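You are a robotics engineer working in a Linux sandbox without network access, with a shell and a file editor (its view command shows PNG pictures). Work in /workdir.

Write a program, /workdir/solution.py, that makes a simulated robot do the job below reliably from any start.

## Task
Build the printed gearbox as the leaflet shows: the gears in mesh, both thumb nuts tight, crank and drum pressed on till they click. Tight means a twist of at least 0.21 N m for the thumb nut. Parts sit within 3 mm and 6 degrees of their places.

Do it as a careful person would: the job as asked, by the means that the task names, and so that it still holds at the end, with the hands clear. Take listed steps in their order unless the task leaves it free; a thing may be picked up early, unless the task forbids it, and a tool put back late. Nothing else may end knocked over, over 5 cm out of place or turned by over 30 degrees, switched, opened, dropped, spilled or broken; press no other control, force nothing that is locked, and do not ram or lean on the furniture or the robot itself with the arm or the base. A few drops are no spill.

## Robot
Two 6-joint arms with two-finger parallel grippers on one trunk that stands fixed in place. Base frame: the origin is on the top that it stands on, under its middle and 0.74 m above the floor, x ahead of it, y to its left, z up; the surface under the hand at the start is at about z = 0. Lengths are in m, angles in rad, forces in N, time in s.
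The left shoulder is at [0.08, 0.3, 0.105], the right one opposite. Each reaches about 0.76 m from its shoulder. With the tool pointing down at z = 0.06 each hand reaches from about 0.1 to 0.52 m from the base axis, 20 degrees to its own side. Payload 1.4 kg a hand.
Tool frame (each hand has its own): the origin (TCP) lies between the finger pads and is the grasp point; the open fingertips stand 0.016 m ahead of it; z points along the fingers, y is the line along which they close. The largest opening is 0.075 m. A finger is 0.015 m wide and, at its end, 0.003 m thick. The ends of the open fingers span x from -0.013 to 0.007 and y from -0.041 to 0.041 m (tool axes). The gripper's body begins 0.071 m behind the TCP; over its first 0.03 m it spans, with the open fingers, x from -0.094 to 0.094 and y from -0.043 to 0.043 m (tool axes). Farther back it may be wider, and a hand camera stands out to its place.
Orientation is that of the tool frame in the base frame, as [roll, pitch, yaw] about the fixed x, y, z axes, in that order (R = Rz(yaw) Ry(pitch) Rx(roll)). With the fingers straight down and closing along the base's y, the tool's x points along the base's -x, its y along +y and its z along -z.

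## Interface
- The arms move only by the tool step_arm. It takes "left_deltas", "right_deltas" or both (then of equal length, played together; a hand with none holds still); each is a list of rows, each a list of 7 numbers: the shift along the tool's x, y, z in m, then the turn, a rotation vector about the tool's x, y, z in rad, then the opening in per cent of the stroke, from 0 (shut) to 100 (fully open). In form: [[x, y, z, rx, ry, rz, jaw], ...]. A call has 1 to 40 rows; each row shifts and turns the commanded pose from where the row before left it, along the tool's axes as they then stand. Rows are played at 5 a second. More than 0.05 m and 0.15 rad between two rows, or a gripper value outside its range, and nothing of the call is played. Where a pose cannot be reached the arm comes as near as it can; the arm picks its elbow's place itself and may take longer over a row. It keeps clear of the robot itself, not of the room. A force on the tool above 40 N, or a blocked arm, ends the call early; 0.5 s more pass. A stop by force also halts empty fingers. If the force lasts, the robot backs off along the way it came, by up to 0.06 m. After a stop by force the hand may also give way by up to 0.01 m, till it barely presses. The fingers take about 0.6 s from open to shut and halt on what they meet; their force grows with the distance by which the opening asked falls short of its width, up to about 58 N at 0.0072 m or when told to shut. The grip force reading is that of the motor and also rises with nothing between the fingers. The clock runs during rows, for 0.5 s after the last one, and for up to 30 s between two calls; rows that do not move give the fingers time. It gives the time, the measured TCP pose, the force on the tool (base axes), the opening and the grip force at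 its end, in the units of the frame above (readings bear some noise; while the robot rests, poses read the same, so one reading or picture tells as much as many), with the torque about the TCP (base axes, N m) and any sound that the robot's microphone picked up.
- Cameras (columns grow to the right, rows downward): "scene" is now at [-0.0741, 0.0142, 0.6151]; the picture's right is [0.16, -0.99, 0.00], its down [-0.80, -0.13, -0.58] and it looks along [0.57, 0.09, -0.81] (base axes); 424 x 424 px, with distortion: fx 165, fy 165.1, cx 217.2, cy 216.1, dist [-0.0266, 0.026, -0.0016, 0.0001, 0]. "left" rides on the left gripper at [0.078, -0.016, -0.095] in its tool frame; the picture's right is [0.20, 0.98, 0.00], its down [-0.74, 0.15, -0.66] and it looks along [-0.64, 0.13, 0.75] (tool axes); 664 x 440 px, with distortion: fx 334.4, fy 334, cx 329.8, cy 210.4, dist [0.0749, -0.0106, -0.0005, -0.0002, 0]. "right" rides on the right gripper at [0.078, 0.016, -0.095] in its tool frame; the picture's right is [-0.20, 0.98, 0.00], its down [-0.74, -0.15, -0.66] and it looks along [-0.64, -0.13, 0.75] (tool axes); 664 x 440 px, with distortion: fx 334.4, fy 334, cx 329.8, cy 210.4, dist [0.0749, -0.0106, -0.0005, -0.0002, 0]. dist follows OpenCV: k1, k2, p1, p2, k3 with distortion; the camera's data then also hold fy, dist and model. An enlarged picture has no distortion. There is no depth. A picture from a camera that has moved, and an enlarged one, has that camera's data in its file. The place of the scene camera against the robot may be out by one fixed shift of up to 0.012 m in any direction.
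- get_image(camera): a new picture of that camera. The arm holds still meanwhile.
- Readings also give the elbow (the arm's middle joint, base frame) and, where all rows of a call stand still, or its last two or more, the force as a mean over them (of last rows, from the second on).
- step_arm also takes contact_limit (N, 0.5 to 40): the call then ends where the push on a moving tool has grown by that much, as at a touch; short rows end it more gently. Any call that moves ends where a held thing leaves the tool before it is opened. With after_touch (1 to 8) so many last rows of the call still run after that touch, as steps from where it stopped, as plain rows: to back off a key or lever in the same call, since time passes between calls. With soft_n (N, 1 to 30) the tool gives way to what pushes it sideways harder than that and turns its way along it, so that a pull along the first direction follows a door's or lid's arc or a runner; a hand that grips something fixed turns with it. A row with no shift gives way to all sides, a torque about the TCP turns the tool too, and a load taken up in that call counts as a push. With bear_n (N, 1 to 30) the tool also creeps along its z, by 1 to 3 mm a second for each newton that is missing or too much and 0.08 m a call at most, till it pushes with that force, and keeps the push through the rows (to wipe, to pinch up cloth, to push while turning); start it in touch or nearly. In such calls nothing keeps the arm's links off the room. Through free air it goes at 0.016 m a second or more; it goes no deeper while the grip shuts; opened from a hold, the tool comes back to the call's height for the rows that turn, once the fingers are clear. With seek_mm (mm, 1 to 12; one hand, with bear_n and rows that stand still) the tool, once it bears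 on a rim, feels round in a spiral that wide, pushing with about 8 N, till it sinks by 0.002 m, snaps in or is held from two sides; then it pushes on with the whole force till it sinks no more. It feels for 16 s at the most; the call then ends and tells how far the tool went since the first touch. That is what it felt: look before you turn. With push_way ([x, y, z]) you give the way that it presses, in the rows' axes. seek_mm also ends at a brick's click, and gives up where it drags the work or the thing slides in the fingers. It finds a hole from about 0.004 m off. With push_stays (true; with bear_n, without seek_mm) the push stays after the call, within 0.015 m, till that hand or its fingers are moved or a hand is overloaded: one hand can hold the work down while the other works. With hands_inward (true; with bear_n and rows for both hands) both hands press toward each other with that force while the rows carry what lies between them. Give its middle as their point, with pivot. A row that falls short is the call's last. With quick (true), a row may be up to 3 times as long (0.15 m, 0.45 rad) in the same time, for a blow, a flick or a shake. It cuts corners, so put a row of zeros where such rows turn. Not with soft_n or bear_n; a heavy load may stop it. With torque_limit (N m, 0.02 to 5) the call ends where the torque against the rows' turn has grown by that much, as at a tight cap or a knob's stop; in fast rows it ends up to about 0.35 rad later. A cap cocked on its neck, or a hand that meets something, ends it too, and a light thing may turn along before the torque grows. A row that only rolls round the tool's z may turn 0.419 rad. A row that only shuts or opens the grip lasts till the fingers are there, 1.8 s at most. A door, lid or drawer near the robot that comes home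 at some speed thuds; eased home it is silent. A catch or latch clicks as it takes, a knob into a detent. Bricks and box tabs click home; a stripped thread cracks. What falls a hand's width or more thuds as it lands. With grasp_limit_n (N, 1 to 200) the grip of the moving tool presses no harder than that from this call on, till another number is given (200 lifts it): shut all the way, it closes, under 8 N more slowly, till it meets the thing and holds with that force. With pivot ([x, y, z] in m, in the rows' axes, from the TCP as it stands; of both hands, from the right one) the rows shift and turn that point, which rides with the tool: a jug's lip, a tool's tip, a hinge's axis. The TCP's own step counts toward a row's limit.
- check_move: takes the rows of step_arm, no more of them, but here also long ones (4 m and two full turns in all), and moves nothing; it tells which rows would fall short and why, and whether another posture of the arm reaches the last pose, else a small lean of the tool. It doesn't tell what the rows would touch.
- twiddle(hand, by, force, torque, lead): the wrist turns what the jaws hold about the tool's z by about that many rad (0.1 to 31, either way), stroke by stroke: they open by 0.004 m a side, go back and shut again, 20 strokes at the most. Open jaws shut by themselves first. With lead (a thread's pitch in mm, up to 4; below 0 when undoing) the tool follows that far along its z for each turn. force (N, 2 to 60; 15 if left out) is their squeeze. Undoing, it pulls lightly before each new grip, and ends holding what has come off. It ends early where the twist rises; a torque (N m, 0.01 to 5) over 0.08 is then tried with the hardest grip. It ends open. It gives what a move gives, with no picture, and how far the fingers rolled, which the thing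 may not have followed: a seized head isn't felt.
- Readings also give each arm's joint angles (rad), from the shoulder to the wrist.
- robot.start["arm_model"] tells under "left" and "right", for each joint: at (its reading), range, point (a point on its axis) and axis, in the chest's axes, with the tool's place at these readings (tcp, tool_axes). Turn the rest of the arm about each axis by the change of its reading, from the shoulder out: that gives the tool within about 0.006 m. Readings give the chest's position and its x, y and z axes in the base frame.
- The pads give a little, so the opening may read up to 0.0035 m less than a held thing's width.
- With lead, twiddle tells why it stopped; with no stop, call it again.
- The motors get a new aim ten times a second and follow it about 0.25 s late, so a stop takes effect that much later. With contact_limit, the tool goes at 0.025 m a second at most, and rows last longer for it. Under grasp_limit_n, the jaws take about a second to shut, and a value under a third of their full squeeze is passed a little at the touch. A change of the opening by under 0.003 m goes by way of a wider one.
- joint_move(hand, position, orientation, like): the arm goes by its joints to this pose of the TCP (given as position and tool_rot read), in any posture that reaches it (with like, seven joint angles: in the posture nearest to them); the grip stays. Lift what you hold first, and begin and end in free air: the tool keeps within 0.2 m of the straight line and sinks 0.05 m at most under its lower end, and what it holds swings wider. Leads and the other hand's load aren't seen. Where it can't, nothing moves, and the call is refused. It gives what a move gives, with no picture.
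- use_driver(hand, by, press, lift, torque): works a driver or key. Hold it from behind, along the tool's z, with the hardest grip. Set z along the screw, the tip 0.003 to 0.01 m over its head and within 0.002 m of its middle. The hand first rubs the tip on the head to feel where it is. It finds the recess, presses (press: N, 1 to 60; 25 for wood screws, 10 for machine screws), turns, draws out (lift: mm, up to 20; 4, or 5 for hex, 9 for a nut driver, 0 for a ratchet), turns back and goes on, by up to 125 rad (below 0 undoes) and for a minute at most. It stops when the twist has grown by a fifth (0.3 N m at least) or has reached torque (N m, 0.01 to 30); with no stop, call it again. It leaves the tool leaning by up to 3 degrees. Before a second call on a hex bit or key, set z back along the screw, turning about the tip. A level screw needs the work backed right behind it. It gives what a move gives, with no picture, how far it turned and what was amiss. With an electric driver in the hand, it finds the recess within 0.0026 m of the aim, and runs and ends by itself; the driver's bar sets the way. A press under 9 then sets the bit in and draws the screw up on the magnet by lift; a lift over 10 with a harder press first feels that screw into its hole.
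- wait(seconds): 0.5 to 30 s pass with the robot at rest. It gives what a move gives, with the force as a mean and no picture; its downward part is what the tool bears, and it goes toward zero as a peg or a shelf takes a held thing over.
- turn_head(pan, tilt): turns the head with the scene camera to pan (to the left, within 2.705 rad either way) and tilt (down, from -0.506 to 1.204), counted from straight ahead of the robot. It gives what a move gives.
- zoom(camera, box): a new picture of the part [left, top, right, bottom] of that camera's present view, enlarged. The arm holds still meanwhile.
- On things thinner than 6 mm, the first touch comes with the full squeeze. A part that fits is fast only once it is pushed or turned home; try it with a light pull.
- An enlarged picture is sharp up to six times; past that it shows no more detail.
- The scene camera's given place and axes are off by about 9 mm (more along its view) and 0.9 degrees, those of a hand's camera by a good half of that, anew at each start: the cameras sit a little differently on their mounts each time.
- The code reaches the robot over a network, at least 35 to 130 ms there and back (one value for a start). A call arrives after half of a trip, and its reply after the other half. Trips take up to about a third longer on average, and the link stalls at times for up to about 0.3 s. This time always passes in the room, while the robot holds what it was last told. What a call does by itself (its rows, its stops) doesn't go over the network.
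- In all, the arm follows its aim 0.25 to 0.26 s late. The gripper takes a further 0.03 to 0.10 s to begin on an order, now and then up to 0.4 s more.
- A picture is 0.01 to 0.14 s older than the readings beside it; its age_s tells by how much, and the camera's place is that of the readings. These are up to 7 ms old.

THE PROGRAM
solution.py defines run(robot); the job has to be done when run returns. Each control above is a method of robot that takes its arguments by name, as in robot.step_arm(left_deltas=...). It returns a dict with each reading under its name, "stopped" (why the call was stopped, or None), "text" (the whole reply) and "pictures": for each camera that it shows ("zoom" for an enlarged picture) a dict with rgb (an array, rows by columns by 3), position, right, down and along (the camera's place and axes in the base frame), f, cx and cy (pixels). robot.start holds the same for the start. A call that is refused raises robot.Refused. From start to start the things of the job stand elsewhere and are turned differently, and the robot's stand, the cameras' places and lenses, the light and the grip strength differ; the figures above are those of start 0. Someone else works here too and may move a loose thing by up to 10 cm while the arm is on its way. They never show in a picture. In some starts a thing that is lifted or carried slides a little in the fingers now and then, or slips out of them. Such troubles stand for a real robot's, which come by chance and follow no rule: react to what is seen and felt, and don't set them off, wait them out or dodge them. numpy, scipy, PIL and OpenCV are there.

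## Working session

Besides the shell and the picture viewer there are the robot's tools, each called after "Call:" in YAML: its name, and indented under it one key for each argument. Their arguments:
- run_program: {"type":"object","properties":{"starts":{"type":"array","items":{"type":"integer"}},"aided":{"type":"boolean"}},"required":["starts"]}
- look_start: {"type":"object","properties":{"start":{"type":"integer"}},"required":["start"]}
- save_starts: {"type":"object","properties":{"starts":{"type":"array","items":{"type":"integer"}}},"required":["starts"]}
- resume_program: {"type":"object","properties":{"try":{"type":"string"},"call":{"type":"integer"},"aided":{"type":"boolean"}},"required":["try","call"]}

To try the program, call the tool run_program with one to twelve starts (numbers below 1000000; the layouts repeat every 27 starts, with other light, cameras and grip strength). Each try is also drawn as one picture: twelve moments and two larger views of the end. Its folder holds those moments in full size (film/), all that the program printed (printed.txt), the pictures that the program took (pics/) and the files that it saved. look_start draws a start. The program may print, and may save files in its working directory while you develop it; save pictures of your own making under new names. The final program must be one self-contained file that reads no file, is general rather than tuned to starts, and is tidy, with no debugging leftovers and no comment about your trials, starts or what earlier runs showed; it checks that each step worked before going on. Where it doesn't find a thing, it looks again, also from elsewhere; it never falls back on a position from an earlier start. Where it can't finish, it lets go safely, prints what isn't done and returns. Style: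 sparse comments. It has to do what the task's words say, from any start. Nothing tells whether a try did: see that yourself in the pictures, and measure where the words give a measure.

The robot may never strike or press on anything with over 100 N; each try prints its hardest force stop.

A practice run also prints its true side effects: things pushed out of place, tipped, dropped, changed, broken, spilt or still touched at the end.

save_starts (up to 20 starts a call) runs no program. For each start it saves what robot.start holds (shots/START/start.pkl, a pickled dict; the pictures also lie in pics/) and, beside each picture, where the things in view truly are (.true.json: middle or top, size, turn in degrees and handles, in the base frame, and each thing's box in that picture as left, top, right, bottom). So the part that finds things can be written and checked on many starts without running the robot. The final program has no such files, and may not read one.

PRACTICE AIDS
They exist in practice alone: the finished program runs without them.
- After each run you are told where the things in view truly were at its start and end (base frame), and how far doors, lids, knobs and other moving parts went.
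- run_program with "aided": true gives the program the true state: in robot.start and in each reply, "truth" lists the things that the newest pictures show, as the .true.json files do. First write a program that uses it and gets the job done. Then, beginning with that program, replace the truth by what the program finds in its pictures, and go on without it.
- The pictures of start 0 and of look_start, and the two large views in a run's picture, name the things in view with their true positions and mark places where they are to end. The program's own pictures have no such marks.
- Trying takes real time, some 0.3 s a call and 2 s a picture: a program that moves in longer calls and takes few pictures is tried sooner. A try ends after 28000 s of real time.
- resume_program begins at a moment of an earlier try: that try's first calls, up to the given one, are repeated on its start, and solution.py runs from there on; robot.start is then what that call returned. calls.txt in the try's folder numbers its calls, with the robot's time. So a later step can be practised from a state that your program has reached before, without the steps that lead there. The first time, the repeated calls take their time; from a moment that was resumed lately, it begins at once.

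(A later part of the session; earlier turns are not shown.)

Call:
run_program:
  starts: [163,164,165,166,167,168,169,170,171,172,173,174]

```text
start 163: the program ran to its end; ended at 1085 s after 619 calls; force stops 0; side effects: none; picture: runs/051_start163/film.png
truly, at the start (base frame, m): gearbox base middle [0.332, 0.017, 0.033], turned -90.0 degrees; pillar middle [0.616, -0.148, 0.017], turned -19.0 degrees; pillar middle [0.242, -0.146, 0.017], turned -123.0 degrees; pillar middle [0.218, 0.081, 0.017], turned -164.0 degrees; pillar middle [0.415, -0.246, 0.017], turned -179.0 degrees; long spacer middle [0.257, -0.203, 0.011], turned 49.0 degrees; double gear middle [0.32, 0.286, 0.011], turned 116.0 degrees; double gear middle [0.444, 0.29, 0.011], turned -171.0 degrees; input pinion middle [0.338, 0.36, 0.028], turned 152.0 degrees; output gear middle [0.183, 0.315, 0.017], turned 73.0 degrees; gearbox cover middle [0.422, 0.062, 0.004], turned -90.0 degrees; thumb nut middle [0.535, -0.141, 0.007], turned -10.0 degrees; thumb nut middle [0.089, -0.14, 0.007], turned 108.0 degrees; crank middle [0.288, 0.205, 0.015], turned 140.0 degrees; burnt hot end middle [0.435, -0.365, 0.007], turned -90.0 degrees; new hot end middle [0.305, -0.33, 0.007], turned -90.0 degrees
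truly, at the end (base frame, m): gearbox base middle [0.333, 0.017, 0.033], turned -90.0 degrees; pillar middle [0.317, 0.122, 0.029], turned -167.0 degrees; pillar middle [0.315, -0.089, 0.029], turned -106.0 degrees; double gear middle [0.333, 0.036, 0.023], turned 11.0 degrees; double gear middle [0.333, -0.002, 0.034], turned 111.0 degrees; input pinion middle [0.333, 0.074, 0.04], turned 138.0 degrees; output gear middle [0.333, -0.04, 0.051], turned 78.0 degrees; gearbox cover middle [0.333, 0.017, 0.05], turned -90.0 degrees; thumb nut middle [0.349, -0.089, 0.061], turned -32.0 degrees; thumb nut middle [0.317, 0.122, 0.061], turned 134.0 degrees; crank middle [0.333, 0.062, 0.073], turned -90.0 degrees; winding drum middle [0.333, -0.04, 0.067], turned -82.0 degrees; new hot end middle [0.305, -0.33, 0.007], turned -90.0 degrees; print head stand middle [0.315, -0.475, 0.026], turned -90.0 degrees; burnt hot end middle [0.435, -0.365, 0.007], turned -90.0 degrees
The thumb nut is tight at 0.55 N m.
The thumb nut is tight at 0.50 N m.
The crank has clicked.
The winding drum has clicked.
The gearbox is built.

start 164: the program ran to its end; ended at 1052 s after 597 calls; force stops 0; side effects: none; picture: runs/051_start164/film.png
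truly, at the start (base frame, m): gearbox base middle [0.333, 0.077, 0.033], turned -84.0 degrees; pillar middle [0.275, -0.078, 0.017], turned -20.0 degrees; pillar middle [0.399, -0.097, 0.017], turned -90.0 degrees; pillar middle [0.397, -0.182, 0.017], turned 123.0 degrees; pillar middle [0.467, -0.264, 0.017], turned -180.0 degrees; short spacer middle [0.202, -0.248, 0.006], turned 162.0 degrees; long spacer middle [0.34, -0.253, 0.011], turned -157.0 degrees; double gear middle [0.225, 0.373, 0.011], turned -79.0 degrees; double gear middle [0.443, 0.387, 0.011], turned 58.0 degrees; input pinion middle [0.492, 0.199, 0.028], turned -80.0 degrees; output gear middle [0.194, 0.102, 0.017], turned 0.0 degrees; gearbox cover middle [0.469, 0.0, 0.004], turned -87.0 degrees; thumb nut middle [0.237, -0.159, 0.007], turned 132.0 degrees; thumb nut middle [0.328, -0.151, 0.007], turned -124.0 degrees; crank middle [0.384, 0.257, 0.015], turned 121.0 degrees; winding drum middle [0.114, 0.176, 0.009], turned -75.0 degrees
truly, at the end (base frame, m): gearbox base middle [0.333, 0.077, 0.033], turned -85.0 degrees; pillar middle [0.307, 0.18, 0.029], turned 30.0 degrees; pillar middle [0.327, -0.03, 0.029], turned -172.0 degrees; double gear middle [0.332, 0.096, 0.023], turned -127.0 degrees; double gear middle [0.336, 0.058, 0.034], turned 152.0 degrees; input pinion middle [0.328, 0.133, 0.04], turned 0.0 degrees; output gear middle [0.339, 0.02, 0.051], turned -5.0 degrees; gearbox cover middle [0.333, 0.077, 0.05], turned -85.0 degrees; thumb nut middle [0.307, 0.18, 0.061], turned -117.0 degrees; thumb nut middle [0.36, -0.026, 0.061], turned -124.0 degrees; crank middle [0.329, 0.121, 0.073], turned -84.0 degrees; winding drum middle [0.339, 0.02, 0.067],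 turned 0.0 degrees; new hot end middle [0.305, -0.33, 0.007], turned -90.0 degrees; print head stand middle [0.315, -0.475, 0.026], turned -90.0 degrees; burnt hot end middle [0.435, -0.365, 0.007], turned -90.0 degrees; cooling fan middle [0.445, -0.45, 0.005], turned -90.0 degrees
The thumb nut is tight at 0.53 N m.
The thumb nut is tight at 0.61 N m.
The crank has clicked.
The winding drum has clicked.
The gearbox is built.

start 165: the program ran to its end; ended at 1069 s after 603 calls; force stops 0; side effects: none; picture: runs/051_start165/film.png
truly, at the start (base frame, m): gearbox base middle [0.308, 0.159, 0.033], turned -98.0 degrees; pillar middle [0.32, -0.175, 0.017], turned -85.0 degrees; pillar middle [0.149, 0.27, 0.017], turned 113.0 degrees; pillar middle [0.244, -0.015, 0.017], turned 67.0 degrees; pillar middle [0.504, 0.141, 0.017], turned -30.0 degrees; short spacer middle [0.517, -0.156, 0.006], turned 152.0 degrees; double gear middle [0.244, 0.359, 0.011], turned 67.0 degrees; input pinion middle [0.319, 0.376, 0.028], turned 147.0 degrees; output gear middle [0.396, 0.449, 0.017], turned -91.0 degrees; gearbox cover middle [0.43, 0.135, 0.004], turned -90.0 degrees; thumb nut middle [0.289, -0.019, 0.007], turned 41.0 degrees; thumb nut middle [0.184, 0.051, 0.007], turned 39.0 degrees; crank middle [0.495, 0.307, 0.015], turned 109.0 degrees; winding drum middle [0.433, 0.375, 0.009], turned 92.0 degrees; burnt hot end middle [0.435, -0.265, 0.007], turned -90.0 degrees; cooling fan middle [0.445, -0.35, 0.005], turned -90.0 degrees
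truly, at the end (base frame, m): gearbox base middle [0.308, 0.159, 0.033], turned -98.0 degrees; pillar middle [0.277, 0.057, 0.029], turned -38.0 degrees; pillar middle [0.306, 0.265, 0.029], turned -4.0 degrees; pillar middle [0.31, 0.053, 0.029], turned 2.0 degrees; double gear middle [0.305, 0.14, 0.034], turned -152.0 degrees; double gear middle [0.311, 0.177, 0.023], turned -62.0 degrees; input pinion middle [0.316, 0.215, 0.04], turned 82.0 degrees; output gear middle [0.3, 0.102, 0.051], turned -35.0 degrees; gearbox cover middle [0.308, 0.159, 0.05], turned 82.0 degrees; thumb nut middle [0.306, 0.265, 0.061], turned 43.0 degrees; thumb nut middle [0.31, 0.052, 0.061], turned 119.0 degrees; crank middle [0.314, 0.203, 0.073], turned -98.0 degrees; winding drum middle [0.3, 0.102, 0.067], turned 52.0 degrees; print head stand middle [0.315, -0.375, 0.026], turned -90.0 degrees; new hot end middle [0.305, -0.23, 0.007], turned -90.0 degrees; burnt hot end middle [0.435, -0.265, 0.007], turned -90.0 degrees
Setback: the fingers missed the cover.
The thumb nut is tight at 0.68 N m.
The thumb nut is tight at 0.48 N m.
The crank has clicked.
The winding drum has clicked.
The gearbox is built.

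start 166: the program ran to its end; ended at 1089 s after 612 calls; force stops 0; side effects: none; picture: runs/051_start166/film.png
truly, at the start (base frame, m): gearbox base middle [0.328, 0.04, 0.033], turned -84.0 degrees; pillar middle [0.478, -0.211, 0.017], turned 126.0 degrees; pillar middle [0.154, -0.032, 0.017], turned -119.0 degrees; pillar middle [0.067, -0.083, 0.017], turned 66.0 degrees; pillar middle [0.124, -0.196, 0.017], turned 93.0 degrees; long spacer middle [0.304, -0.125, 0.011], turned 65.0 degrees; double gear middle [0.211, -0.013, 0.011], turned -94.0 degrees; double gear middle [0.271, 0.346, 0.011], turned -170.0 degrees; input pinion middle [0.224, 0.162, 0.028], turned -36.0 degrees; output gear middle [0.324, 0.261, 0.017], turned -92.0 degrees; gearbox cover middle [0.459, 0.09, 0.004], turned -87.0 degrees; thumb nut middle [0.149, 0.012, 0.007], turned -96.0 degrees; thumb nut middle [0.365, -0.174, 0.007], turned -129.0 degrees; crank middle [0.193, 0.075, 0.015], turned -104.0 degrees; winding drum middle [0.436, 0.263, 0.009], turned 24.0 degrees; burnt hot end middle [0.435, -0.365, 0.007], turned -90.0 degrees
truly, at the end (base frame, m): gearbox base middle [0.328, 0.04, 0.033], turned -84.0 degrees; pillar middle [0.323, -0.067, 0.029], turned -123.0 degrees; pillar middle [0.3, 0.142, 0.029], turned 98.0 degrees; double gear middle [0.33, 0.021, 0.034], turned -33.0 degrees; double gear middle [0.326, 0.059, 0.023], turned 138.0 degrees; input pinion middle [0.322, 0.096, 0.04], turned -61.0 degrees; output gear middle [0.334, -0.017, 0.051], turned -20.0 degrees; gearbox cover middle [0.328, 0.04, 0.05], turned -84.0 degrees; thumb nut middle [0.3, 0.142, 0.061], turned -52.0 degrees; thumb nut middle [0.356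, -0.063, 0.061], turned -111.0 degrees; crank middle [0.323, 0.084, 0.073], turned -83.0 degrees; winding drum middle [0.334, -0.017, 0.067], turned -6.0 degrees; new hot end middle [0.305, -0.33, 0.007], turned -90.0 degrees; burnt hot end middle [0.435, -0.365, 0.007], turned -90.0 degrees; print head stand middle [0.315, -0.475, 0.026], turned -90.0 degrees
The thumb nut is tight at 0.48 N m.
The thumb nut is tight at 0.46 N m.
The crank has clicked.
The winding drum has clicked.
The gearbox is built.

start 167: the program ran to its end; ended at 1143 s after 627 calls; force stops 0; side effects: none; picture: runs/051_start167/film.png
truly, at the start (base frame, m): gearbox base middle [0.286, 0.081, 0.033], turned -88.0 degrees; pillar middle [0.479, -0.109, 0.017], turned -140.0 degrees; pillar middle [0.251, -0.148, 0.017], turned 178.0 degrees; pillar middle [0.434, -0.12, 0.017], turned 170.0 degrees; pillar middle [0.12, -0.046, 0.017], turned 57.0 degrees; short spacer middle [0.291, -0.098, 0.006], turned 24.0 degrees; short spacer middle [0.399, -0.204, 0.006], turned -74.0 degrees; long spacer middle [0.368, -0.096, 0.011], turned -22.0 degrees; double gear middle [0.382, 0.448, 0.011], turned -175.0 degrees; double gear middle [0.122, 0.081, 0.011], turned 145.0 degrees; output gear middle [0.366, 0.346, 0.017], turned 25.0 degrees; gearbox cover middle [0.409, 0.12, 0.004], turned -77.0 degrees; thumb nut middle [0.502, -0.067, 0.007], turned 86.0 degrees; thumb nut middle [0.082, -0.113, 0.007], turned 166.0 degrees; winding drum middle [0.445, 0.327, 0.009], turned 35.0 degrees; burnt hot end middle [0.385, -0.315, 0.007], turned -90.0 degrees
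truly, at the end (base frame, m): gearbox base middle [0.286, 0.081, 0.033], turned -87.0 degrees; pillar middle [0.274, -0.024, 0.029], turned -111.0 degrees; pillar middle [0.265, 0.186, 0.029], turned 84.0 degrees; double gear middle [0.287, 0.062, 0.034], turned -1.0 degrees; double gear middle [0.286, 0.1, 0.023], turned 134.0 degrees; input pinion middle [0.284, 0.139, 0.04], turned 80.0 degrees; output gear middle [0.289, 0.024, 0.051], turned 85.0 degrees; gearbox cover middle [0.287, 0.082, 0.05], turned -88.0 degrees; thumb nut middle [0.308, -0.023, 0.061], turned 67.0 degrees; thumb nut middle [0.265, 0.185, 0.061], turned 115.0 degrees; crank middle [0.284, 0.126, 0.073], turned -87.0 degrees; winding drum middle [0.289, 0.024, 0.067], turned -52.0 degrees; new hot end middle [0.255, -0.28, 0.007], turned -90.0 degrees; print head stand middle [0.265, -0.425, 0.026], turned -90.0 degrees; burnt hot end middle [0.385, -0.315, 0.007], turned -90.0 degrees; cooling fan middle [0.395, -0.4, 0.005], turned -90.0 degrees
The thumb nut is tight at 0.54 N m.
The thumb nut is tight at 0.51 N m.
The crank has clicked.
The winding drum has clicked.
The gearbox is built.

start 168: the program ran to its end; ended at 1243 s after 695 calls; force stops 0; side effects: none; picture: runs/051_start168/film.png
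truly, at the start (base frame, m): gearbox base middle [0.399, 0.055, 0.033], turned 44.0 degrees; pillar middle [0.553, -0.111, 0.017], turned 116.0 degrees; pillar middle [0.22, -0.177, 0.017], turned -157.0 degrees; pillar middle [0.303, -0.273, 0.017], turned 115.0 degrees; pillar middle [0.487, -0.149, 0.017], turned 120.0 degrees; short spacer middle [0.434, -0.144, 0.006], turned -159.0 degrees; short spacer middle [0.202, -0.248, 0.006], turned 136.0 degrees; long spacer middle [0.164, -0.188, 0.011], turned 0.0 degrees; double gear middle [0.456, 0.233, 0.011], turned -35.0 degrees; double gear middle [0.226, 0.25, 0.011], turned 110.0 degrees; input pinion middle [0.376, 0.29, 0.028], turned 136.0 degrees; output gear middle [0.253, 0.373, 0.017], turned 123.0 degrees; gearbox cover middle [0.168, 0.05, 0.004], turned 123.0 degrees; thumb nut middle [0.293, -0.21, 0.007], turned -3.0 degrees; thumb nut middle [0.382, -0.179, 0.007], turned -33.0 degrees; crank middle [0.282, -0.131, 0.015], turned 173.0 degrees
truly, at the end (base frame, m): gearbox base middle [0.399, 0.055, 0.033], turned 44.0 degrees; pillar middle [0.463, 0.14, 0.029], turned 44.0 degrees; pillar middle [0.311, -0.006, 0.029], turned -82.0 degrees; pillar middle [0.335, -0.03, 0.029], turned 143.0 degrees; double gear middle [0.412, 0.068, 0.034], turned -158.0 degrees; double gear middle [0.385, 0.042, 0.023], turned 122.0 degrees; input pinion middle [0.358, 0.015, 0.04], turned 105.0 degrees; output gear middle [0.44, 0.095, 0.051], turned 37.0 degrees; gearbox cover middle [0.399, 0.055, 0.05], turned 44.0 degrees; thumb nut middle [0.463, 0.14, 0.061], turned -40.0 degrees; thumb nut middle [0.335, -0.03, 0.061], turned -52.0 degrees; crank middle [0.366, 0.024, 0.073], turned 44.0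 degrees; winding drum middle [0.44, 0.095, 0.067], turned 53.0 degrees; new hot end middle [0.305, -0.33, 0.007], turned -90.0 degrees; print head stand middle [0.315, -0.475, 0.026], turned -90.0 degrees; burnt hot end middle [0.435, -0.365, 0.007], turned -90.0 degrees
The thumb nut is tight at 0.48 N m.
The thumb nut is tight at 0.51 N m.
Setback: the crank does not go on.
The crank has clicked.
The winding drum has clicked.
The gearbox is built.

start 169: the program ran to its end; ended at 1099 s after 680 calls; force stops 0; side effects: none; picture: runs/051_start169/film.png
truly, at the start (base frame, m): gearbox base middle [0.334, 0.058, 0.033], turned -88.0 degrees; pillar middle [0.164, -0.028, 0.017], turned 106.0 degrees; pillar middle [0.191, -0.132, 0.017], turned 108.0 degrees; pillar middle [0.387, -0.307, 0.017], turned -79.0 degrees; pillar middle [0.422, -0.288, 0.017], turned 174.0 degrees; short spacer middle [0.446, -0.241, 0.006], turned 68.0 degrees; short spacer middle [0.505, -0.15, 0.006], turned -2.0 degrees; long spacer middle [0.443, -0.104, 0.011], turned -162.0 degrees; double gear middle [0.215, 0.123, 0.011], turned -81.0 degrees; double gear middle [0.281, 0.256, 0.011], turned 166.0 degrees; input pinion middle [0.201, 0.048, 0.028], turned 120.0 degrees; output gear middle [0.427, 0.251, 0.017], turned -172.0 degrees; gearbox cover middle [0.456, 0.061, 0.004], turned -94.0 degrees; thumb nut middle [0.234, -0.161, 0.007], turned 0.0 degrees; thumb nut middle [0.376, -0.135, 0.007], turned -57.0 degrees; crank middle [0.357, 0.249, 0.015], turned -119.0 degrees
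truly, at the end (base frame, m): gearbox base middle [0.334, 0.058, 0.033], turned -88.0 degrees; pillar middle [0.313, 0.162, 0.029], turned 120.0 degrees; pillar middle [0.32, -0.047, 0.029], turned -108.0 degrees; double gear middle [0.333, 0.077, 0.023], turned -91.0 degrees; double gear middle [0.335, 0.039, 0.034], turned 115.0 degrees; input pinion middle [0.332, 0.115, 0.04], turned 164.0 degrees; output gear middle [0.336, 0.001, 0.051], turned -81.0 degrees; gearbox cover middle [0.335, 0.058, 0.05], turned -88.0 degrees; thumb nut middle [0.314, 0.162, 0.061], turned 9.0 degrees; thumb nut middle [0.355, -0.047, 0.061], turned -57.0 degrees; crank middle [0.333, 0.103, 0.073], turned -88.0 degrees; winding drum middle [0.336, 0.001, 0.067], turned 101.0 degrees; new hot end middle [0.305, -0.33, 0.007], turned -90.0 degrees; print head stand middle [0.315, -0.475, 0.026], turned -90.0 degrees; burnt hot end middle [0.435, -0.365, 0.007], turned -90.0 degrees
The thumb nut is tight at 0.49 N m.
The thumb nut is tight at 0.47 N m.
The crank has clicked.
The winding drum has clicked.
The gearbox is built.

start 170: the program ran to its end; ended at 1095 s after 608 calls; force stops 0; side effects: none; picture: runs/051_start170/film.png
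truly, at the start (base frame, m): gearbox base middle [0.321, 0.183, 0.033], turned -87.0 degrees; pillar middle [0.344, 0.015, 0.017], turned -152.0 degrees; pillar middle [0.415, -0.073, 0.017], turned -178.0 degrees; pillar middle [0.173, -0.024, 0.017], turned -162.0 degrees; pillar middle [0.426, -0.193, 0.017], turned -158.0 degrees; long spacer middle [0.188, -0.106, 0.011], turned 152.0 degrees; double gear middle [0.183, 0.301, 0.011], turned -61.0 degrees; input pinion middle [0.429, 0.489, 0.028], turned -95.0 degrees; output gear middle [0.203, 0.118, 0.017], turned -55.0 degrees; gearbox cover middle [0.453, 0.162, 0.004], turned -81.0 degrees; thumb nut middle [0.383, -0.119, 0.007], turned 54.0 degrees; thumb nut middle [0.356, -0.042, 0.007], turned 1.0 degrees; crank middle [0.384, 0.408, 0.015], turned 28.0 degrees; winding drum middle [0.267, 0.41, 0.009], turned -176.0 degrees; burnt hot end middle [0.435, -0.265, 0.007], turned -90.0 degrees; cooling fan middle [0.445, -0.35, 0.005], turned -90.0 degrees
truly, at the end (base frame, m): gearbox base middle [0.321, 0.183, 0.033], turned -87.0 degrees; pillar middle [0.298, 0.287, 0.029], turned -95.0 degrees; pillar middle [0.31, 0.077, 0.029], turned -83.0 degrees; double gear middle [0.322, 0.164, 0.034], turned 180.0 degrees; double gear middle [0.32, 0.202, 0.023], turned 63.0 degrees; input pinion middle [0.318, 0.24, 0.04], turned 44.0 degrees; output gear middle [0.323, 0.126, 0.051], turned 32.0 degrees; gearbox cover middle [0.321, 0.183, 0.05], turned -87.0 degrees; thumb nut middle [0.343, 0.079, 0.061], turned 68.0 degrees; thumb nut middle [0.299, 0.287, 0.061], turned 9.0 degrees; crank middle [0.318, 0.228, 0.073], turned -88.0 degrees; winding drum middle [0.323, 0.126, 0.067], turned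 -171.0 degrees; print head stand middle [0.315, -0.375, 0.026], turned -90.0 degrees; new hot end middle [0.305, -0.23, 0.007], turned -90.0 degrees; burnt hot end middle [0.435, -0.265, 0.007], turned -90.0 degrees; cooling fan middle [0.445, -0.35, 0.005], turned -90.0 degrees
The thumb nut is tight at 0.47 N m.
The thumb nut is tight at 0.52 N m.
The crank has clicked.
The winding drum has clicked.
The gearbox is built.

start 171: the program ran to its end; ended at 1202 s after 683 calls; force stops 0; side effects: none; picture: runs/051_start171/film.png
truly, at the start (base frame, m): gearbox base middle [0.289, 0.114, 0.033], turned -97.0 degrees; pillar middle [0.095, 0.075, 0.017], turned -168.0 degrees; pillar middle [0.528, -0.03, 0.017], turned -163.0 degrees; pillar middle [0.243, -0.097, 0.017], turned 173.0 degrees; pillar middle [0.391, 0.209, 0.017], turned -166.0 degrees; short spacer middle [0.076, -0.169, 0.006], turned 42.0 degrees; long spacer middle [0.098, 0.024, 0.011], turned 55.0 degrees; double gear middle [0.158, 0.314, 0.011], turned -28.0 degrees; double gear middle [0.173, 0.175, 0.011], turned 55.0 degrees; input pinion middle [0.153, 0.085, 0.028], turned -49.0 degrees; output gear middle [0.275, 0.402, 0.017], turned 53.0 degrees; gearbox cover middle [0.401, -0.067, 0.004], turned -91.0 degrees; thumb nut middle [0.149, -0.101, 0.007], turned -17.0 degrees; thumb nut middle [0.353, -0.266, 0.007], turned 169.0 degrees; crank middle [0.25, 0.327, 0.015], turned -28.0 degrees; winding drum middle [0.387, 0.341, 0.009], turned 127.0 degrees
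truly, at the end (base frame, m): gearbox base middle [0.289, 0.114, 0.033], turned -97.0 degrees; pillar middle [0.26, 0.011, 0.029], turned -160.0 degrees; pillar middle [0.284, 0.22, 0.029], turned 178.0 degrees; double gear middle [0.287, 0.095, 0.034], turned 10.0 degrees; double gear middle [0.291, 0.133, 0.023], turned -25.0 degrees; input pinion middle [0.296, 0.171, 0.04], turned 11.0 degrees; output gear middle [0.283, 0.057, 0.051], turned 120.0 degrees; gearbox cover middle [0.289, 0.113, 0.05], turned -97.0 degrees; thumb nut middle [0.285, 0.22, 0.061], turned -10.0 degrees; thumb nut middle [0.294, 0.008, 0.061], turned -160.0 degrees; crank middle [0.294, 0.158, 0.073], turned -97.0 degrees; winding drum middle [0.283, 0.057, 0.067], turned 77.0 degrees; new hot end middle [0.255, -0.28, 0.007], turned -90.0 degrees; burnt hot end middle [0.385, -0.315, 0.007], turned -90.0 degrees; print head stand middle [0.265, -0.425, 0.026], turned -90.0 degrees; cooling fan middle [0.395, -0.4, 0.005], turned -90.0 degrees
The thumb nut is tight at 0.48 N m.
The thumb nut is tight at 0.49 N m.
The crank has clicked.
The winding drum has clicked.
The gearbox is built.

start 172: the program ran to its end; ended at 1147 s after 629 calls; force stops 0; side effects: none; picture: runs/051_start172/film.png
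truly, at the start (base frame, m): gearbox base middle [0.304, 0.027, 0.033], turned -89.0 degrees; pillar middle [0.448, -0.142, 0.017], turned -74.0 degrees; pillar middle [0.215, 0.017, 0.017], turned 71.0 degrees; pillar middle [0.599, -0.155, 0.017], turned -103.0 degrees; pillar middle [0.197, 0.086, 0.017], turned -160.0 degrees; short spacer middle [0.427, -0.186, 0.006], turned 106.0 degrees; long spacer middle [0.165, -0.115, 0.011], turned 108.0 degrees; double gear middle [0.147, -0.029, 0.011], turned 0.0 degrees; double gear middle [0.468, 0.39, 0.011], turned 68.0 degrees; input pinion middle [0.362, 0.368, 0.028], turned 157.0 degrees; output gear middle [0.428, 0.275, 0.017], turned -36.0 degrees; gearbox cover middle [0.472, 0.028, 0.004], turned -87.0 degrees; thumb nut middle [0.182, -0.192, 0.007], turned 77.0 degrees; thumb nut middle [0.397, -0.245, 0.007], turned 72.0 degrees; crank middle [0.155, 0.195, 0.015], turned -174.0 degrees; winding drum middle [0.293, 0.357, 0.009], turned 20.0 degrees
truly, at the end (base frame, m): gearbox base middle [0.304, 0.027, 0.033], turned -89.0 degrees; pillar middle [0.289, -0.079, 0.029], turned -37.0 degrees; pillar middle [0.286, 0.131, 0.029], turned -150.0 degrees; double gear middle [0.304, 0.046, 0.023], turned -23.0 degrees; double gear middle [0.305, 0.008, 0.034], turned 22.0 degrees; input pinion middle [0.304, 0.084, 0.04], turned 139.0 degrees; output gear middle [0.305, -0.03, 0.051], turned -19.0 degrees; gearbox cover middle [0.304, 0.026, 0.05], turned -89.0 degrees; thumb nut middle [0.286, 0.132, 0.061], turned 74.0 degrees; thumb nut middle [0.323, -0.078, 0.061], turned 97.0 degrees; crank middle [0.304, 0.072, 0.073], turned -89.0 degrees; winding drum middle [0.305, -0.03, 0.067],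 turned 97.0 degrees; new hot end middle [0.305, -0.33, 0.007], turned -90.0 degrees; burnt hot end middle [0.435, -0.365, 0.007], turned -90.0 degrees; print head stand middle [0.315, -0.475, 0.026], turned -90.0 degrees; cooling fan middle [0.445, -0.45, 0.005], turned -90.0 degrees
Setback: the double gear is not where it was.
The thumb nut is tight at 0.50 N m.
The thumb nut is tight at 0.46 N m.
The crank has clicked.
The winding drum has clicked.
The gearbox is built.

start 173: the program ran to its end; ended at 1067 s after 613 calls; force stops 0; side effects: none; picture: runs/051_start173/film.png
truly, at the start (base frame, m): gearbox base middle [0.321, 0.039, 0.033], turned -86.0 degrees; pillar middle [0.094, 0.182, 0.017], turned 35.0 degrees; pillar middle [0.236, -0.138, 0.017], turned 116.0 degrees; pillar middle [0.375, -0.193, 0.017], turned -147.0 degrees; pillar middle [0.497, 0.123, 0.017], turned -59.0 degrees; short spacer middle [0.52, -0.231, 0.006], turned 56.0 degrees; long spacer middle [0.29, -0.208, 0.011], turned 23.0 degrees; double gear middle [0.111, -0.027, 0.011], turned 115.0 degrees; double gear middle [0.254, 0.23, 0.011], turned -1.0 degrees; input pinion middle [0.204, 0.158, 0.028], turned 72.0 degrees; output gear middle [0.259, 0.389, 0.017], turned 125.0 degrees; gearbox cover middle [0.421, 0.059, 0.004], turned -89.0 degrees; thumb nut middle [0.477, -0.223, 0.007], turned 80.0 degrees; thumb nut middle [0.368, -0.147, 0.007], turned -98.0 degrees; crank middle [0.475, 0.266, 0.015], turned -35.0 degrees; winding drum middle [0.4, 0.283, 0.009], turned -102.0 degrees
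truly, at the end (base frame, m): gearbox base middle [0.321, 0.039, 0.033], turned -86.0 degrees; pillar middle [0.297, 0.143, 0.029], turned 129.0 degrees; pillar middle [0.312, -0.067, 0.029], turned -160.0 degrees; pillar middle [0.331, 0.145, 0.029], turned 23.0 degrees; double gear middle [0.32, 0.058, 0.023], turned 88.0 degrees; double gear middle [0.323, 0.02, 0.034], turned -65.0 degrees; input pinion middle [0.317, 0.096, 0.04], turned 106.0 degrees; output gear middle [0.325, -0.018, 0.051], turned -150.0 degrees; gearbox cover middle [0.321, 0.039, 0.05], turned -86.0 degrees; thumb nut middle [0.345, -0.065, 0.061], turned 93.0 degrees; thumb nut middle [0.297, 0.142, 0.061], turned -114.0 degrees; crank middle [0.318, 0.084, 0.073], turned -86.0 degrees; winding drum middle [0.325, -0.018, 0.067], turned -62.0 degrees; new hot end middle [0.305, -0.33, 0.007], turned -90.0 degrees; print head stand middle [0.315, -0.475, 0.026], turned -90.0 degrees; burnt hot end middle [0.435, -0.365, 0.007], turned -90.0 degrees
The thumb nut is tight at 0.48 N m.
The thumb nut is tight at 0.50 N m.
The crank has clicked.
The winding drum has clicked.
The gearbox is built.

start 174: the program ran to its end; ended at 1030 s after 573 calls; force stops 0; side effects: none; picture: runs/051_start174/film.png
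truly, at the start (base frame, m): gearbox base middle [0.227, 0.069, 0.033], turned 166.0 degrees; pillar middle [0.227, -0.204, 0.017], turned -35.0 degrees; pillar middle [0.189, -0.186, 0.017], turned 172.0 degrees; pillar middle [0.387, -0.217, 0.017], turned 0.0 degrees; pillar middle [0.261, -0.079, 0.017], turned -87.0 degrees; short spacer middle [0.491, 0.084, 0.006], turned 179.0 degrees; long spacer middle [0.179, -0.115, 0.011], turned 155.0 degrees; double gear middle [0.307, 0.223, 0.011], turned -75.0 degrees; double gear middle [0.383, 0.335, 0.011], turned -89.0 degrees; input pinion middle [0.26, 0.385, 0.028], turned -89.0 degrees; output gear middle [0.392, 0.214, 0.017], turned 106.0 degrees; gearbox cover middle [0.42, 0.027, 0.004], turned -85.0 degrees; thumb nut middle [0.289, -0.154, 0.007], turned 150.0 degrees; thumb nut middle [0.307, -0.055, 0.007], turned 140.0 degrees; crank middle [0.168, 0.217, 0.015], turned 127.0 degrees; winding drum middle [0.486, 0.272, 0.009], turned -25.0 degrees
truly, at the end (base frame, m): gearbox base middle [0.227, 0.069, 0.033], turned 166.0 degrees; pillar middle [0.129, 0.111, 0.029], turned 49.0 degrees; pillar middle [0.121, 0.078, 0.029], turned 156.0 degrees; pillar middle [0.325, 0.027, 0.029], turned 74.0 degrees; short spacer middle [0.208, 0.074, 0.018], turned -121.0 degrees; double gear middle [0.245, 0.065, 0.023], turned -92.0 degrees; double gear middle [0.208, 0.074, 0.034], turned -83.0 degrees; input pinion middle [0.282, 0.056, 0.04], turned 178.0 degrees; output gear middle [0.172, 0.083, 0.051], turned 75.0 degrees; gearbox cover middle [0.226, 0.07, 0.05], turned -14.0 degrees; thumb nut middle [0.121, 0.078, 0.061], turned 142.0 degrees; thumb nut middle [0.333, 0.06, 0.061], turned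 97.0 degrees; crank middle [0.27, 0.058, 0.073], turned 167.0 degrees; winding drum middle [0.172, 0.083, 0.067], turned 19.0 degrees; new hot end middle [0.305, -0.33, 0.007], turned -90.0 degrees; burnt hot end middle [0.435, -0.365, 0.007], turned -90.0 degrees
The thumb nut is tight at 0.49 N m.
The thumb nut is tight at 0.55 N m.
The crank has clicked.
The winding drum has clicked.
The gearbox is built.
```

```bash
cd /workdir; cp -r src dev/src_051; grep -n "TROUBLE Trouble" -B7 -A9 runs/051_start165/log.txt | cut -c1-170; echo; grep -n "STEP crank" -A75 runs/051_start168/log.txt | grep -v travel | cut -c1-170 | head -70; grep -h -A1 "held cover" runs/051*/log.txt | grep " base " | sed 's/.*share/share/' | cut -c1-40 | tr '\n' ';'; grep -h BEARS runs/05*/log.txt
```

```text
226-[344 485s]   seated pillar share 0.63 n 74 off [ 0.1 -0.2  4.3 -0.2  0.4  1. ] yawsd 2.39 no truth
227-[344 485s] STEP cover posts left cost 0.88 tilt 0.00 (56, 1.5, 0) (436.1 131.9 0.0 yaw 90.0 lean 0.0)  
228-[345 485s]   travel left stops 2 lack 0.00
229-[347 491s]   sight cover score 0.80 share 0.99 moved [-5.3  2.4 -0.5] (430.8 134.3 -0.5 yaw 89.8 lean 0.4) no truth
230-[349 493s]   sight cover score 0.82 share 0.99 moved [-0.3 -0.3  1.3] (430.5 134.0 0.8 yaw 89.8 lean 0.4) no truth
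231-[354 500s]   grasp miss [-0.1  0.8 -0.9]
232-[355 501s]   gap 0.00 of 56
233:[357 504s] TROUBLE Trouble('the fingers missed the cover') 
234-[357 504s] STEP cover posts left cost 1.37 tilt 0.00 (56, 1.5, 0) (430.5 134.0 0.7 yaw 89.8 lean 0.0)  
235-[358 504s]   travel left stops 2 lack 0.00
236-[360 512s]   sight cover score 0.81 share 1.00 moved [ 8.8  0.3 -1.6] (439.3 134.3 -0.9 yaw 90.0 lean 0.1) no truth
237-[362 514s]   sight cover score 0.82 share 1.00 moved [ 0.   2.  -0.3] (439.1 136.3 -1.1 yaw 90.1 lean 0.3) no truth
238-[365 518s]   grasp miss [ 0.3 -0.2 -0.9]
239-[366 520s]   gap 55.40 of 56
240-[368 521s]   travel left stops 3 lack 0.00
241-[370 530s]   held cover share 0.93 n 141 support 0.61 moved [ 0.6 -0.3  0.  -0.3 -0.3  0.1] lean 0.99 no truth
242-[371 530s]   base left sigma [0.4 0.4 0.5 1.8 1.8 1.3] share 0.95 support 0.51 n 82 miss [ 0.1 -0.3 -0.2  0.4  0.6 -0.6]

320:[559 1050s] STEP crank A left cost 2.94 tilt 16.00 (22, 2, 0) (284.3 -132.5 0.0 yaw 172.8 lean 0.0)  
322-[562 1057s]   sight crank score 0.92 share 0.94 moved [-2.  -0.3  5.1] (282.3 -132.8 5.1 yaw 173.2 lean 0.5) no truth
323-[564 1058s]   sight crank score 0.94 share 0.96 moved [-0.6  0.5  0.3] (281.7 -132.2 5.0 yaw 173.4 lean 0.4) no truth
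324-[567 1063s]   grasp miss [0.2 0.6 1.3]
325-[568 1064s]   gap 21.10 of 22
327-[572 1072s]   held crank share 0.76 n 106 support 0.48 moved [ 0.5  0.7 -1.   0.2  0.2  1.2] lean 1.00 no truth
328-[573 1072s]   base left sigma [0.4 0.4 0.5 1.8 2.  1.4] share 0.88 support 0.49 n 143 miss [-0.1 -0.   0.  -2.2  0.7 -1.2]
329-[575 1076s]   over [ 0.1  0.6 13.4] aim [0. 0. 0.] 0.00
330-[576 1077s]   lower 3.50 height 12.74 [-0.2  0.9 10.3] F [ 0.3 -0.8 18.4]
331-[579 1081s]   over [-0.4 -0.4 13. ] aim [ 0.  -0.5  0. ] 0.00
332-[580 1082s]   lower 3.50 height 14.03 [-0.6  0.3 11.3] F [ 1.8 -1.  13.4]
333-[584 1087s]   over [ 1.  -0.3 12.8] aim [ 1.  -0.5  0. ] 0.00
334-[585 1089s]   lower 3.50 height 12.72 [-0.5  0.3 10.3] F [ 0.9  0.5 17.8]
335-[588 1092s]   over [-1.2  0.6 12.7] aim [-1.5  0.5  0. ] 0.00
336-[589 1094s]   lower 3.50 height 12.60 [ 0.3  0.1 10.2] F [-2.4  2.8 14.7]
337-[592 1098s]   over [-0.8 -1.2 13.2] aim [-0.5 -1.5  0. ] -0.00
338-[593 1099s]   lower 3.50 height 12.48 [-0.4  0.4 10.2] F [-0.7 -1.4 19.1]
339-[597 1104s]   over [ 1.4  1.  12.7] aim [1.  1.5 0. ] 0.00
340-[598 1105s]   lower 3.50 height 12.18 [-0.1 -0.4  9.9] F [-1.2  1.2 17.3]
341-[601 1109s]   over [ 0.9 -1.9 12.5] aim [ 1. -2.  0.] 0.00
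342-[602 1110s]   lower 3.50 height 12.38 [ 0.1  0.4 10.1] F [-2.8  1.2 16. ]
343-[605 1114s]   over [-0.7  2.5 13.3] aim [-0.5  2.   0. ] -0.00
344-[606 1116s]   lower 3.50 height 13.14 [-0.7  0.6 10.6] F [ 1.1 -0.7 15.1]
345-[612 1123s]   over [-1.6 -1.2 12.9] aim [-2.5 -0.5  0. ] 0.00
346-[613 1125s]   lower 3.50 height 12.28 [ 0.1 -0.7 10. ] F [ 0.1  1.1 18.7]
347-[618 1131s]   over [ 2.  -0.8 12.5] aim [ 2.5 -0.5  0. ] 0.00
348-[619 1132s]   lower 3.50 height 13.77 [-0.5 -0.2 11.1] F [ 0.8 -0.7 14.3]
349-[622 1136s]   over [ 1.5  1.6 13. ] aim [1. 2. 0.] -0.00
350-[623 1137s]   lower 3.50 height 13.09 [ 0.   0.1 10.6] F [ 0.7 -1.7 15.2]
351-[626 1141s]   over [-2.3 -0.  12.2] aim [-2.5  0.5  0. ] 0.00
352-[627 1142s]   lower 3.50 height 12.43 [ 0.5  0.3 10.1] F [-0.9  0.2 17.7]
353-[632 1149s]   over [-1.2 -2.9 12.8] aim [-0.5 -3.   0. ] 0.00
354-[633 1150s]   lower 3.50 height 11.93 [-1.1  0.7  9.7] F [-3.2  2.5 17.1]
355-[634 1151s] TROUBLE Trouble('the crank does not go on') 
356-[634 1151s] SET DOWN crank (156.3 -7.0 0.0 yaw 96.0 lean 0.0) cost 3.16 tool tilt 15.78 will lie (156.3 -7.0 0.0 yaw 96.0 lean 0.0)
358-[637 1158s]   held crank share 0.97 n 120 support 0.68 moved [-0.  -1.5 -0.2  0.2  0.   0.1] lean 1.52 no truth
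359:[641 1164s] STEP crank A right cost 1.23 tilt 8.00 (22, 2, 0) (156.3 -7.0 0.0 yaw 96.0 lean 0.0)  
362-[646 1174s]   sight crank score 0.79 share 0.97 moved [  3.5 -10.    3.6] (159.7 -17.0 3.6 yaw 96.0 lean 1.2) no truth
363-[648 1176s]   sight crank score 0.93 share 0.97 moved [0.2 0.  0.6] (159.9 -16.7 3.9 yaw 96.0 lean 1.1) no truth
364-[650 1180s]   grasp miss [-0.4 -0.   0.3]
365-[651 1181s]   gap 20.60 of 22
367-[655 1186s]   held crank share 0.86 n 95 support 0.59 moved [-0.4 -1.2  1.5 -0.5  0.5  0. ] lean 1.51 no truth
368-[656 1186s]   base right sigma [0.4 0.4 0.5 1.8 1.8 1.5] share 0.73 support 0.47 n 117 miss [ 0.3 -0.  -0.   0.1  0.4  0.1]
369-[658 1189s]   over [ 0.3  0.4 10.7] aim [0. 0. 0.] 0.00
370-[659 1191s]   lower 3.50 height 3.39 [-0.3 -0.2  3.4] F [4.3 4.8 1. ]
371-[660 1192s]    < step_arm {} None heard: snap
372-[660 1192s]   lower -2.50 height 1.96 [-0.3 -0.1  0.8] F [1.7 2.6 6.4]
373-[663 1195s]   base right sigma [0.4 0.4 0.5 1.8 1.8 1.6] share 0.73 support 0.50 n 139 miss [ 0.4 -0.1  0.1  0.3  1.2  0.2]
374-[664 1195s]   seated crank share 0.90 n 149 off [-0.1 -0.4  0.3 -0.3  0.6  1.1] yawsd 0.17 no truth
375-[664 1195s] STEP winding drum D left cost 2.28 tilt 0.00 (40, 1.5, 0.0) (416.9 373.8 0.0 yaw 2.5 lean 0.0)  
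378-[669 1207s]   sight winding drum score 0.94 share 0.97 moved [-1.2  2.4 -0.9] (415.7 376.2 -0.9 yaw 5.0 lean 0.6) no truth
380-[672 1210s]   sight winding drum score 0.94 share 0.99 moved [ 0.1 -0.4  0.1] (415.8 375.8 -0.8 yaw 6.8 lean 0.6) no truth
381-[674 1211s]   sight winding drum score 0.94 share 0.96 moved [-0.2  0.2 -0.4] (415.7 376.0 -1.1 yaw 7.6 lean 0.6) no truth
382-[675 1213s]   grasp miss [-0.1  0.2  0.5]
383-[676 1214s]   gap 37.90 of 40
385-[681 1227s]   held winding drum share 0.90 n 162 support 0.70 moved [ 0.7  0.3  1.2  0.2 -0.1  0.6] lean 0.78 no truth
386-[682 1227s]   base left sigma [0.4 0.4 0.5 1.8 1.8 1.3] share 0.84 support 0.41 n 161 miss [ 0.4  0.1 -0.2  0.   0.6 -1.3]
387-[684 1230s]   over [-0.   0.2 12.4] aim [0. 0. 0.] 0.00
388-[685 1231s]   lower 3.50 height 3.82 [-0.3  0.4  3.7] F [ 0.1 -0.1  0.8]
389-[686 1233s]    < step_arm {} None heard: snap
390-[686 1233s]   lower -2.50 height 1.22 [-0.3  0.7  0.3] F [ 1.5 -2.3 10. ]
391-[689 1235s]   base left sigma [0.4 0.4 0.5 1.7 1.7 1.3] share 0.89 support 0.33 n 201 miss [ 0.6  0.1 -0.1  0.   0.8 -1.1]
392-[690 1235s]   seated winding drum share 0.99 n 213 off [ 0.2 -0.3 -0.7 -0.8  0.1  0.4] yawsd 1.26 no truth
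395-[694 1243s] DONE real 1695.72
396-[695 1243s] truth []
share 1.00 support 0.50 n 89 miss [ 0.1 ;share 0.93 support 0.51 n 73 miss [-0.2 ;share 0.95 support 0.51 n 82 miss [ 0.1 ;share 0.98 support 0.51 n 91 miss [-0.1 ;share 0.95 support 0.51 n 88 miss [ 0.1 ;share 0.82 support 0.51 n 83 miss [-0.  ;share 0.99 support 0.51 n 91 miss [ 0.1 ;share 0.91 support 0.51 n 90 miss [ 0.2 ;share 0.82 support 0.52 n 88 miss [ 0.  ;share 0.91 support 0.51 n 84 miss [ 0.  ;share 0.96 support 0.51 n 82 miss [-0.  ;share 1.00 support 0.52 n 95 miss [ 0.1 ;
```

```bash
cd /workdir && ls && wc -l src/*.py && cat build.py
```

```text
build.py
dev
montage.py
pics
runs
shots
solution.py
src
start0
   155 src/a_geom.py
   333 src/b_vision.py
    86 src/c_parts.py
   318 src/d_arm.py
   203 src/e_find.py
   109 src/f_room.py
   233 src/g_motion.py
   313 src/h_stock.py
   251 src/i_job.py
   286 src/j_build.py
  2287 total
"""build.py [final | dev/file.py ...] -> solution.py"""
import sys, glob, re
src = ''.join(open(f).read() for f in sorted(glob.glob('/workdir/src/[a-y]_*.py')))
if sys.argv[1:] == ['final']:
    src = ''.join(l for l in src.splitlines(True) if not l.rstrip().endswith('#DEV'))
    sys.path.insert(0, '/workdir/dev'); from fold import fold; src = fold(src)
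else:
    src += '\n\n' + open('/workdir/dev/z_dev.py').read() + ''.join('\n\n' + open(f).read() for f in sys.argv[1:])
open('/workdir/solution.py', 'w').write(src)
compile(src, 'solution.py', 'exec')
print(src.count('\n'), 'lines')
```

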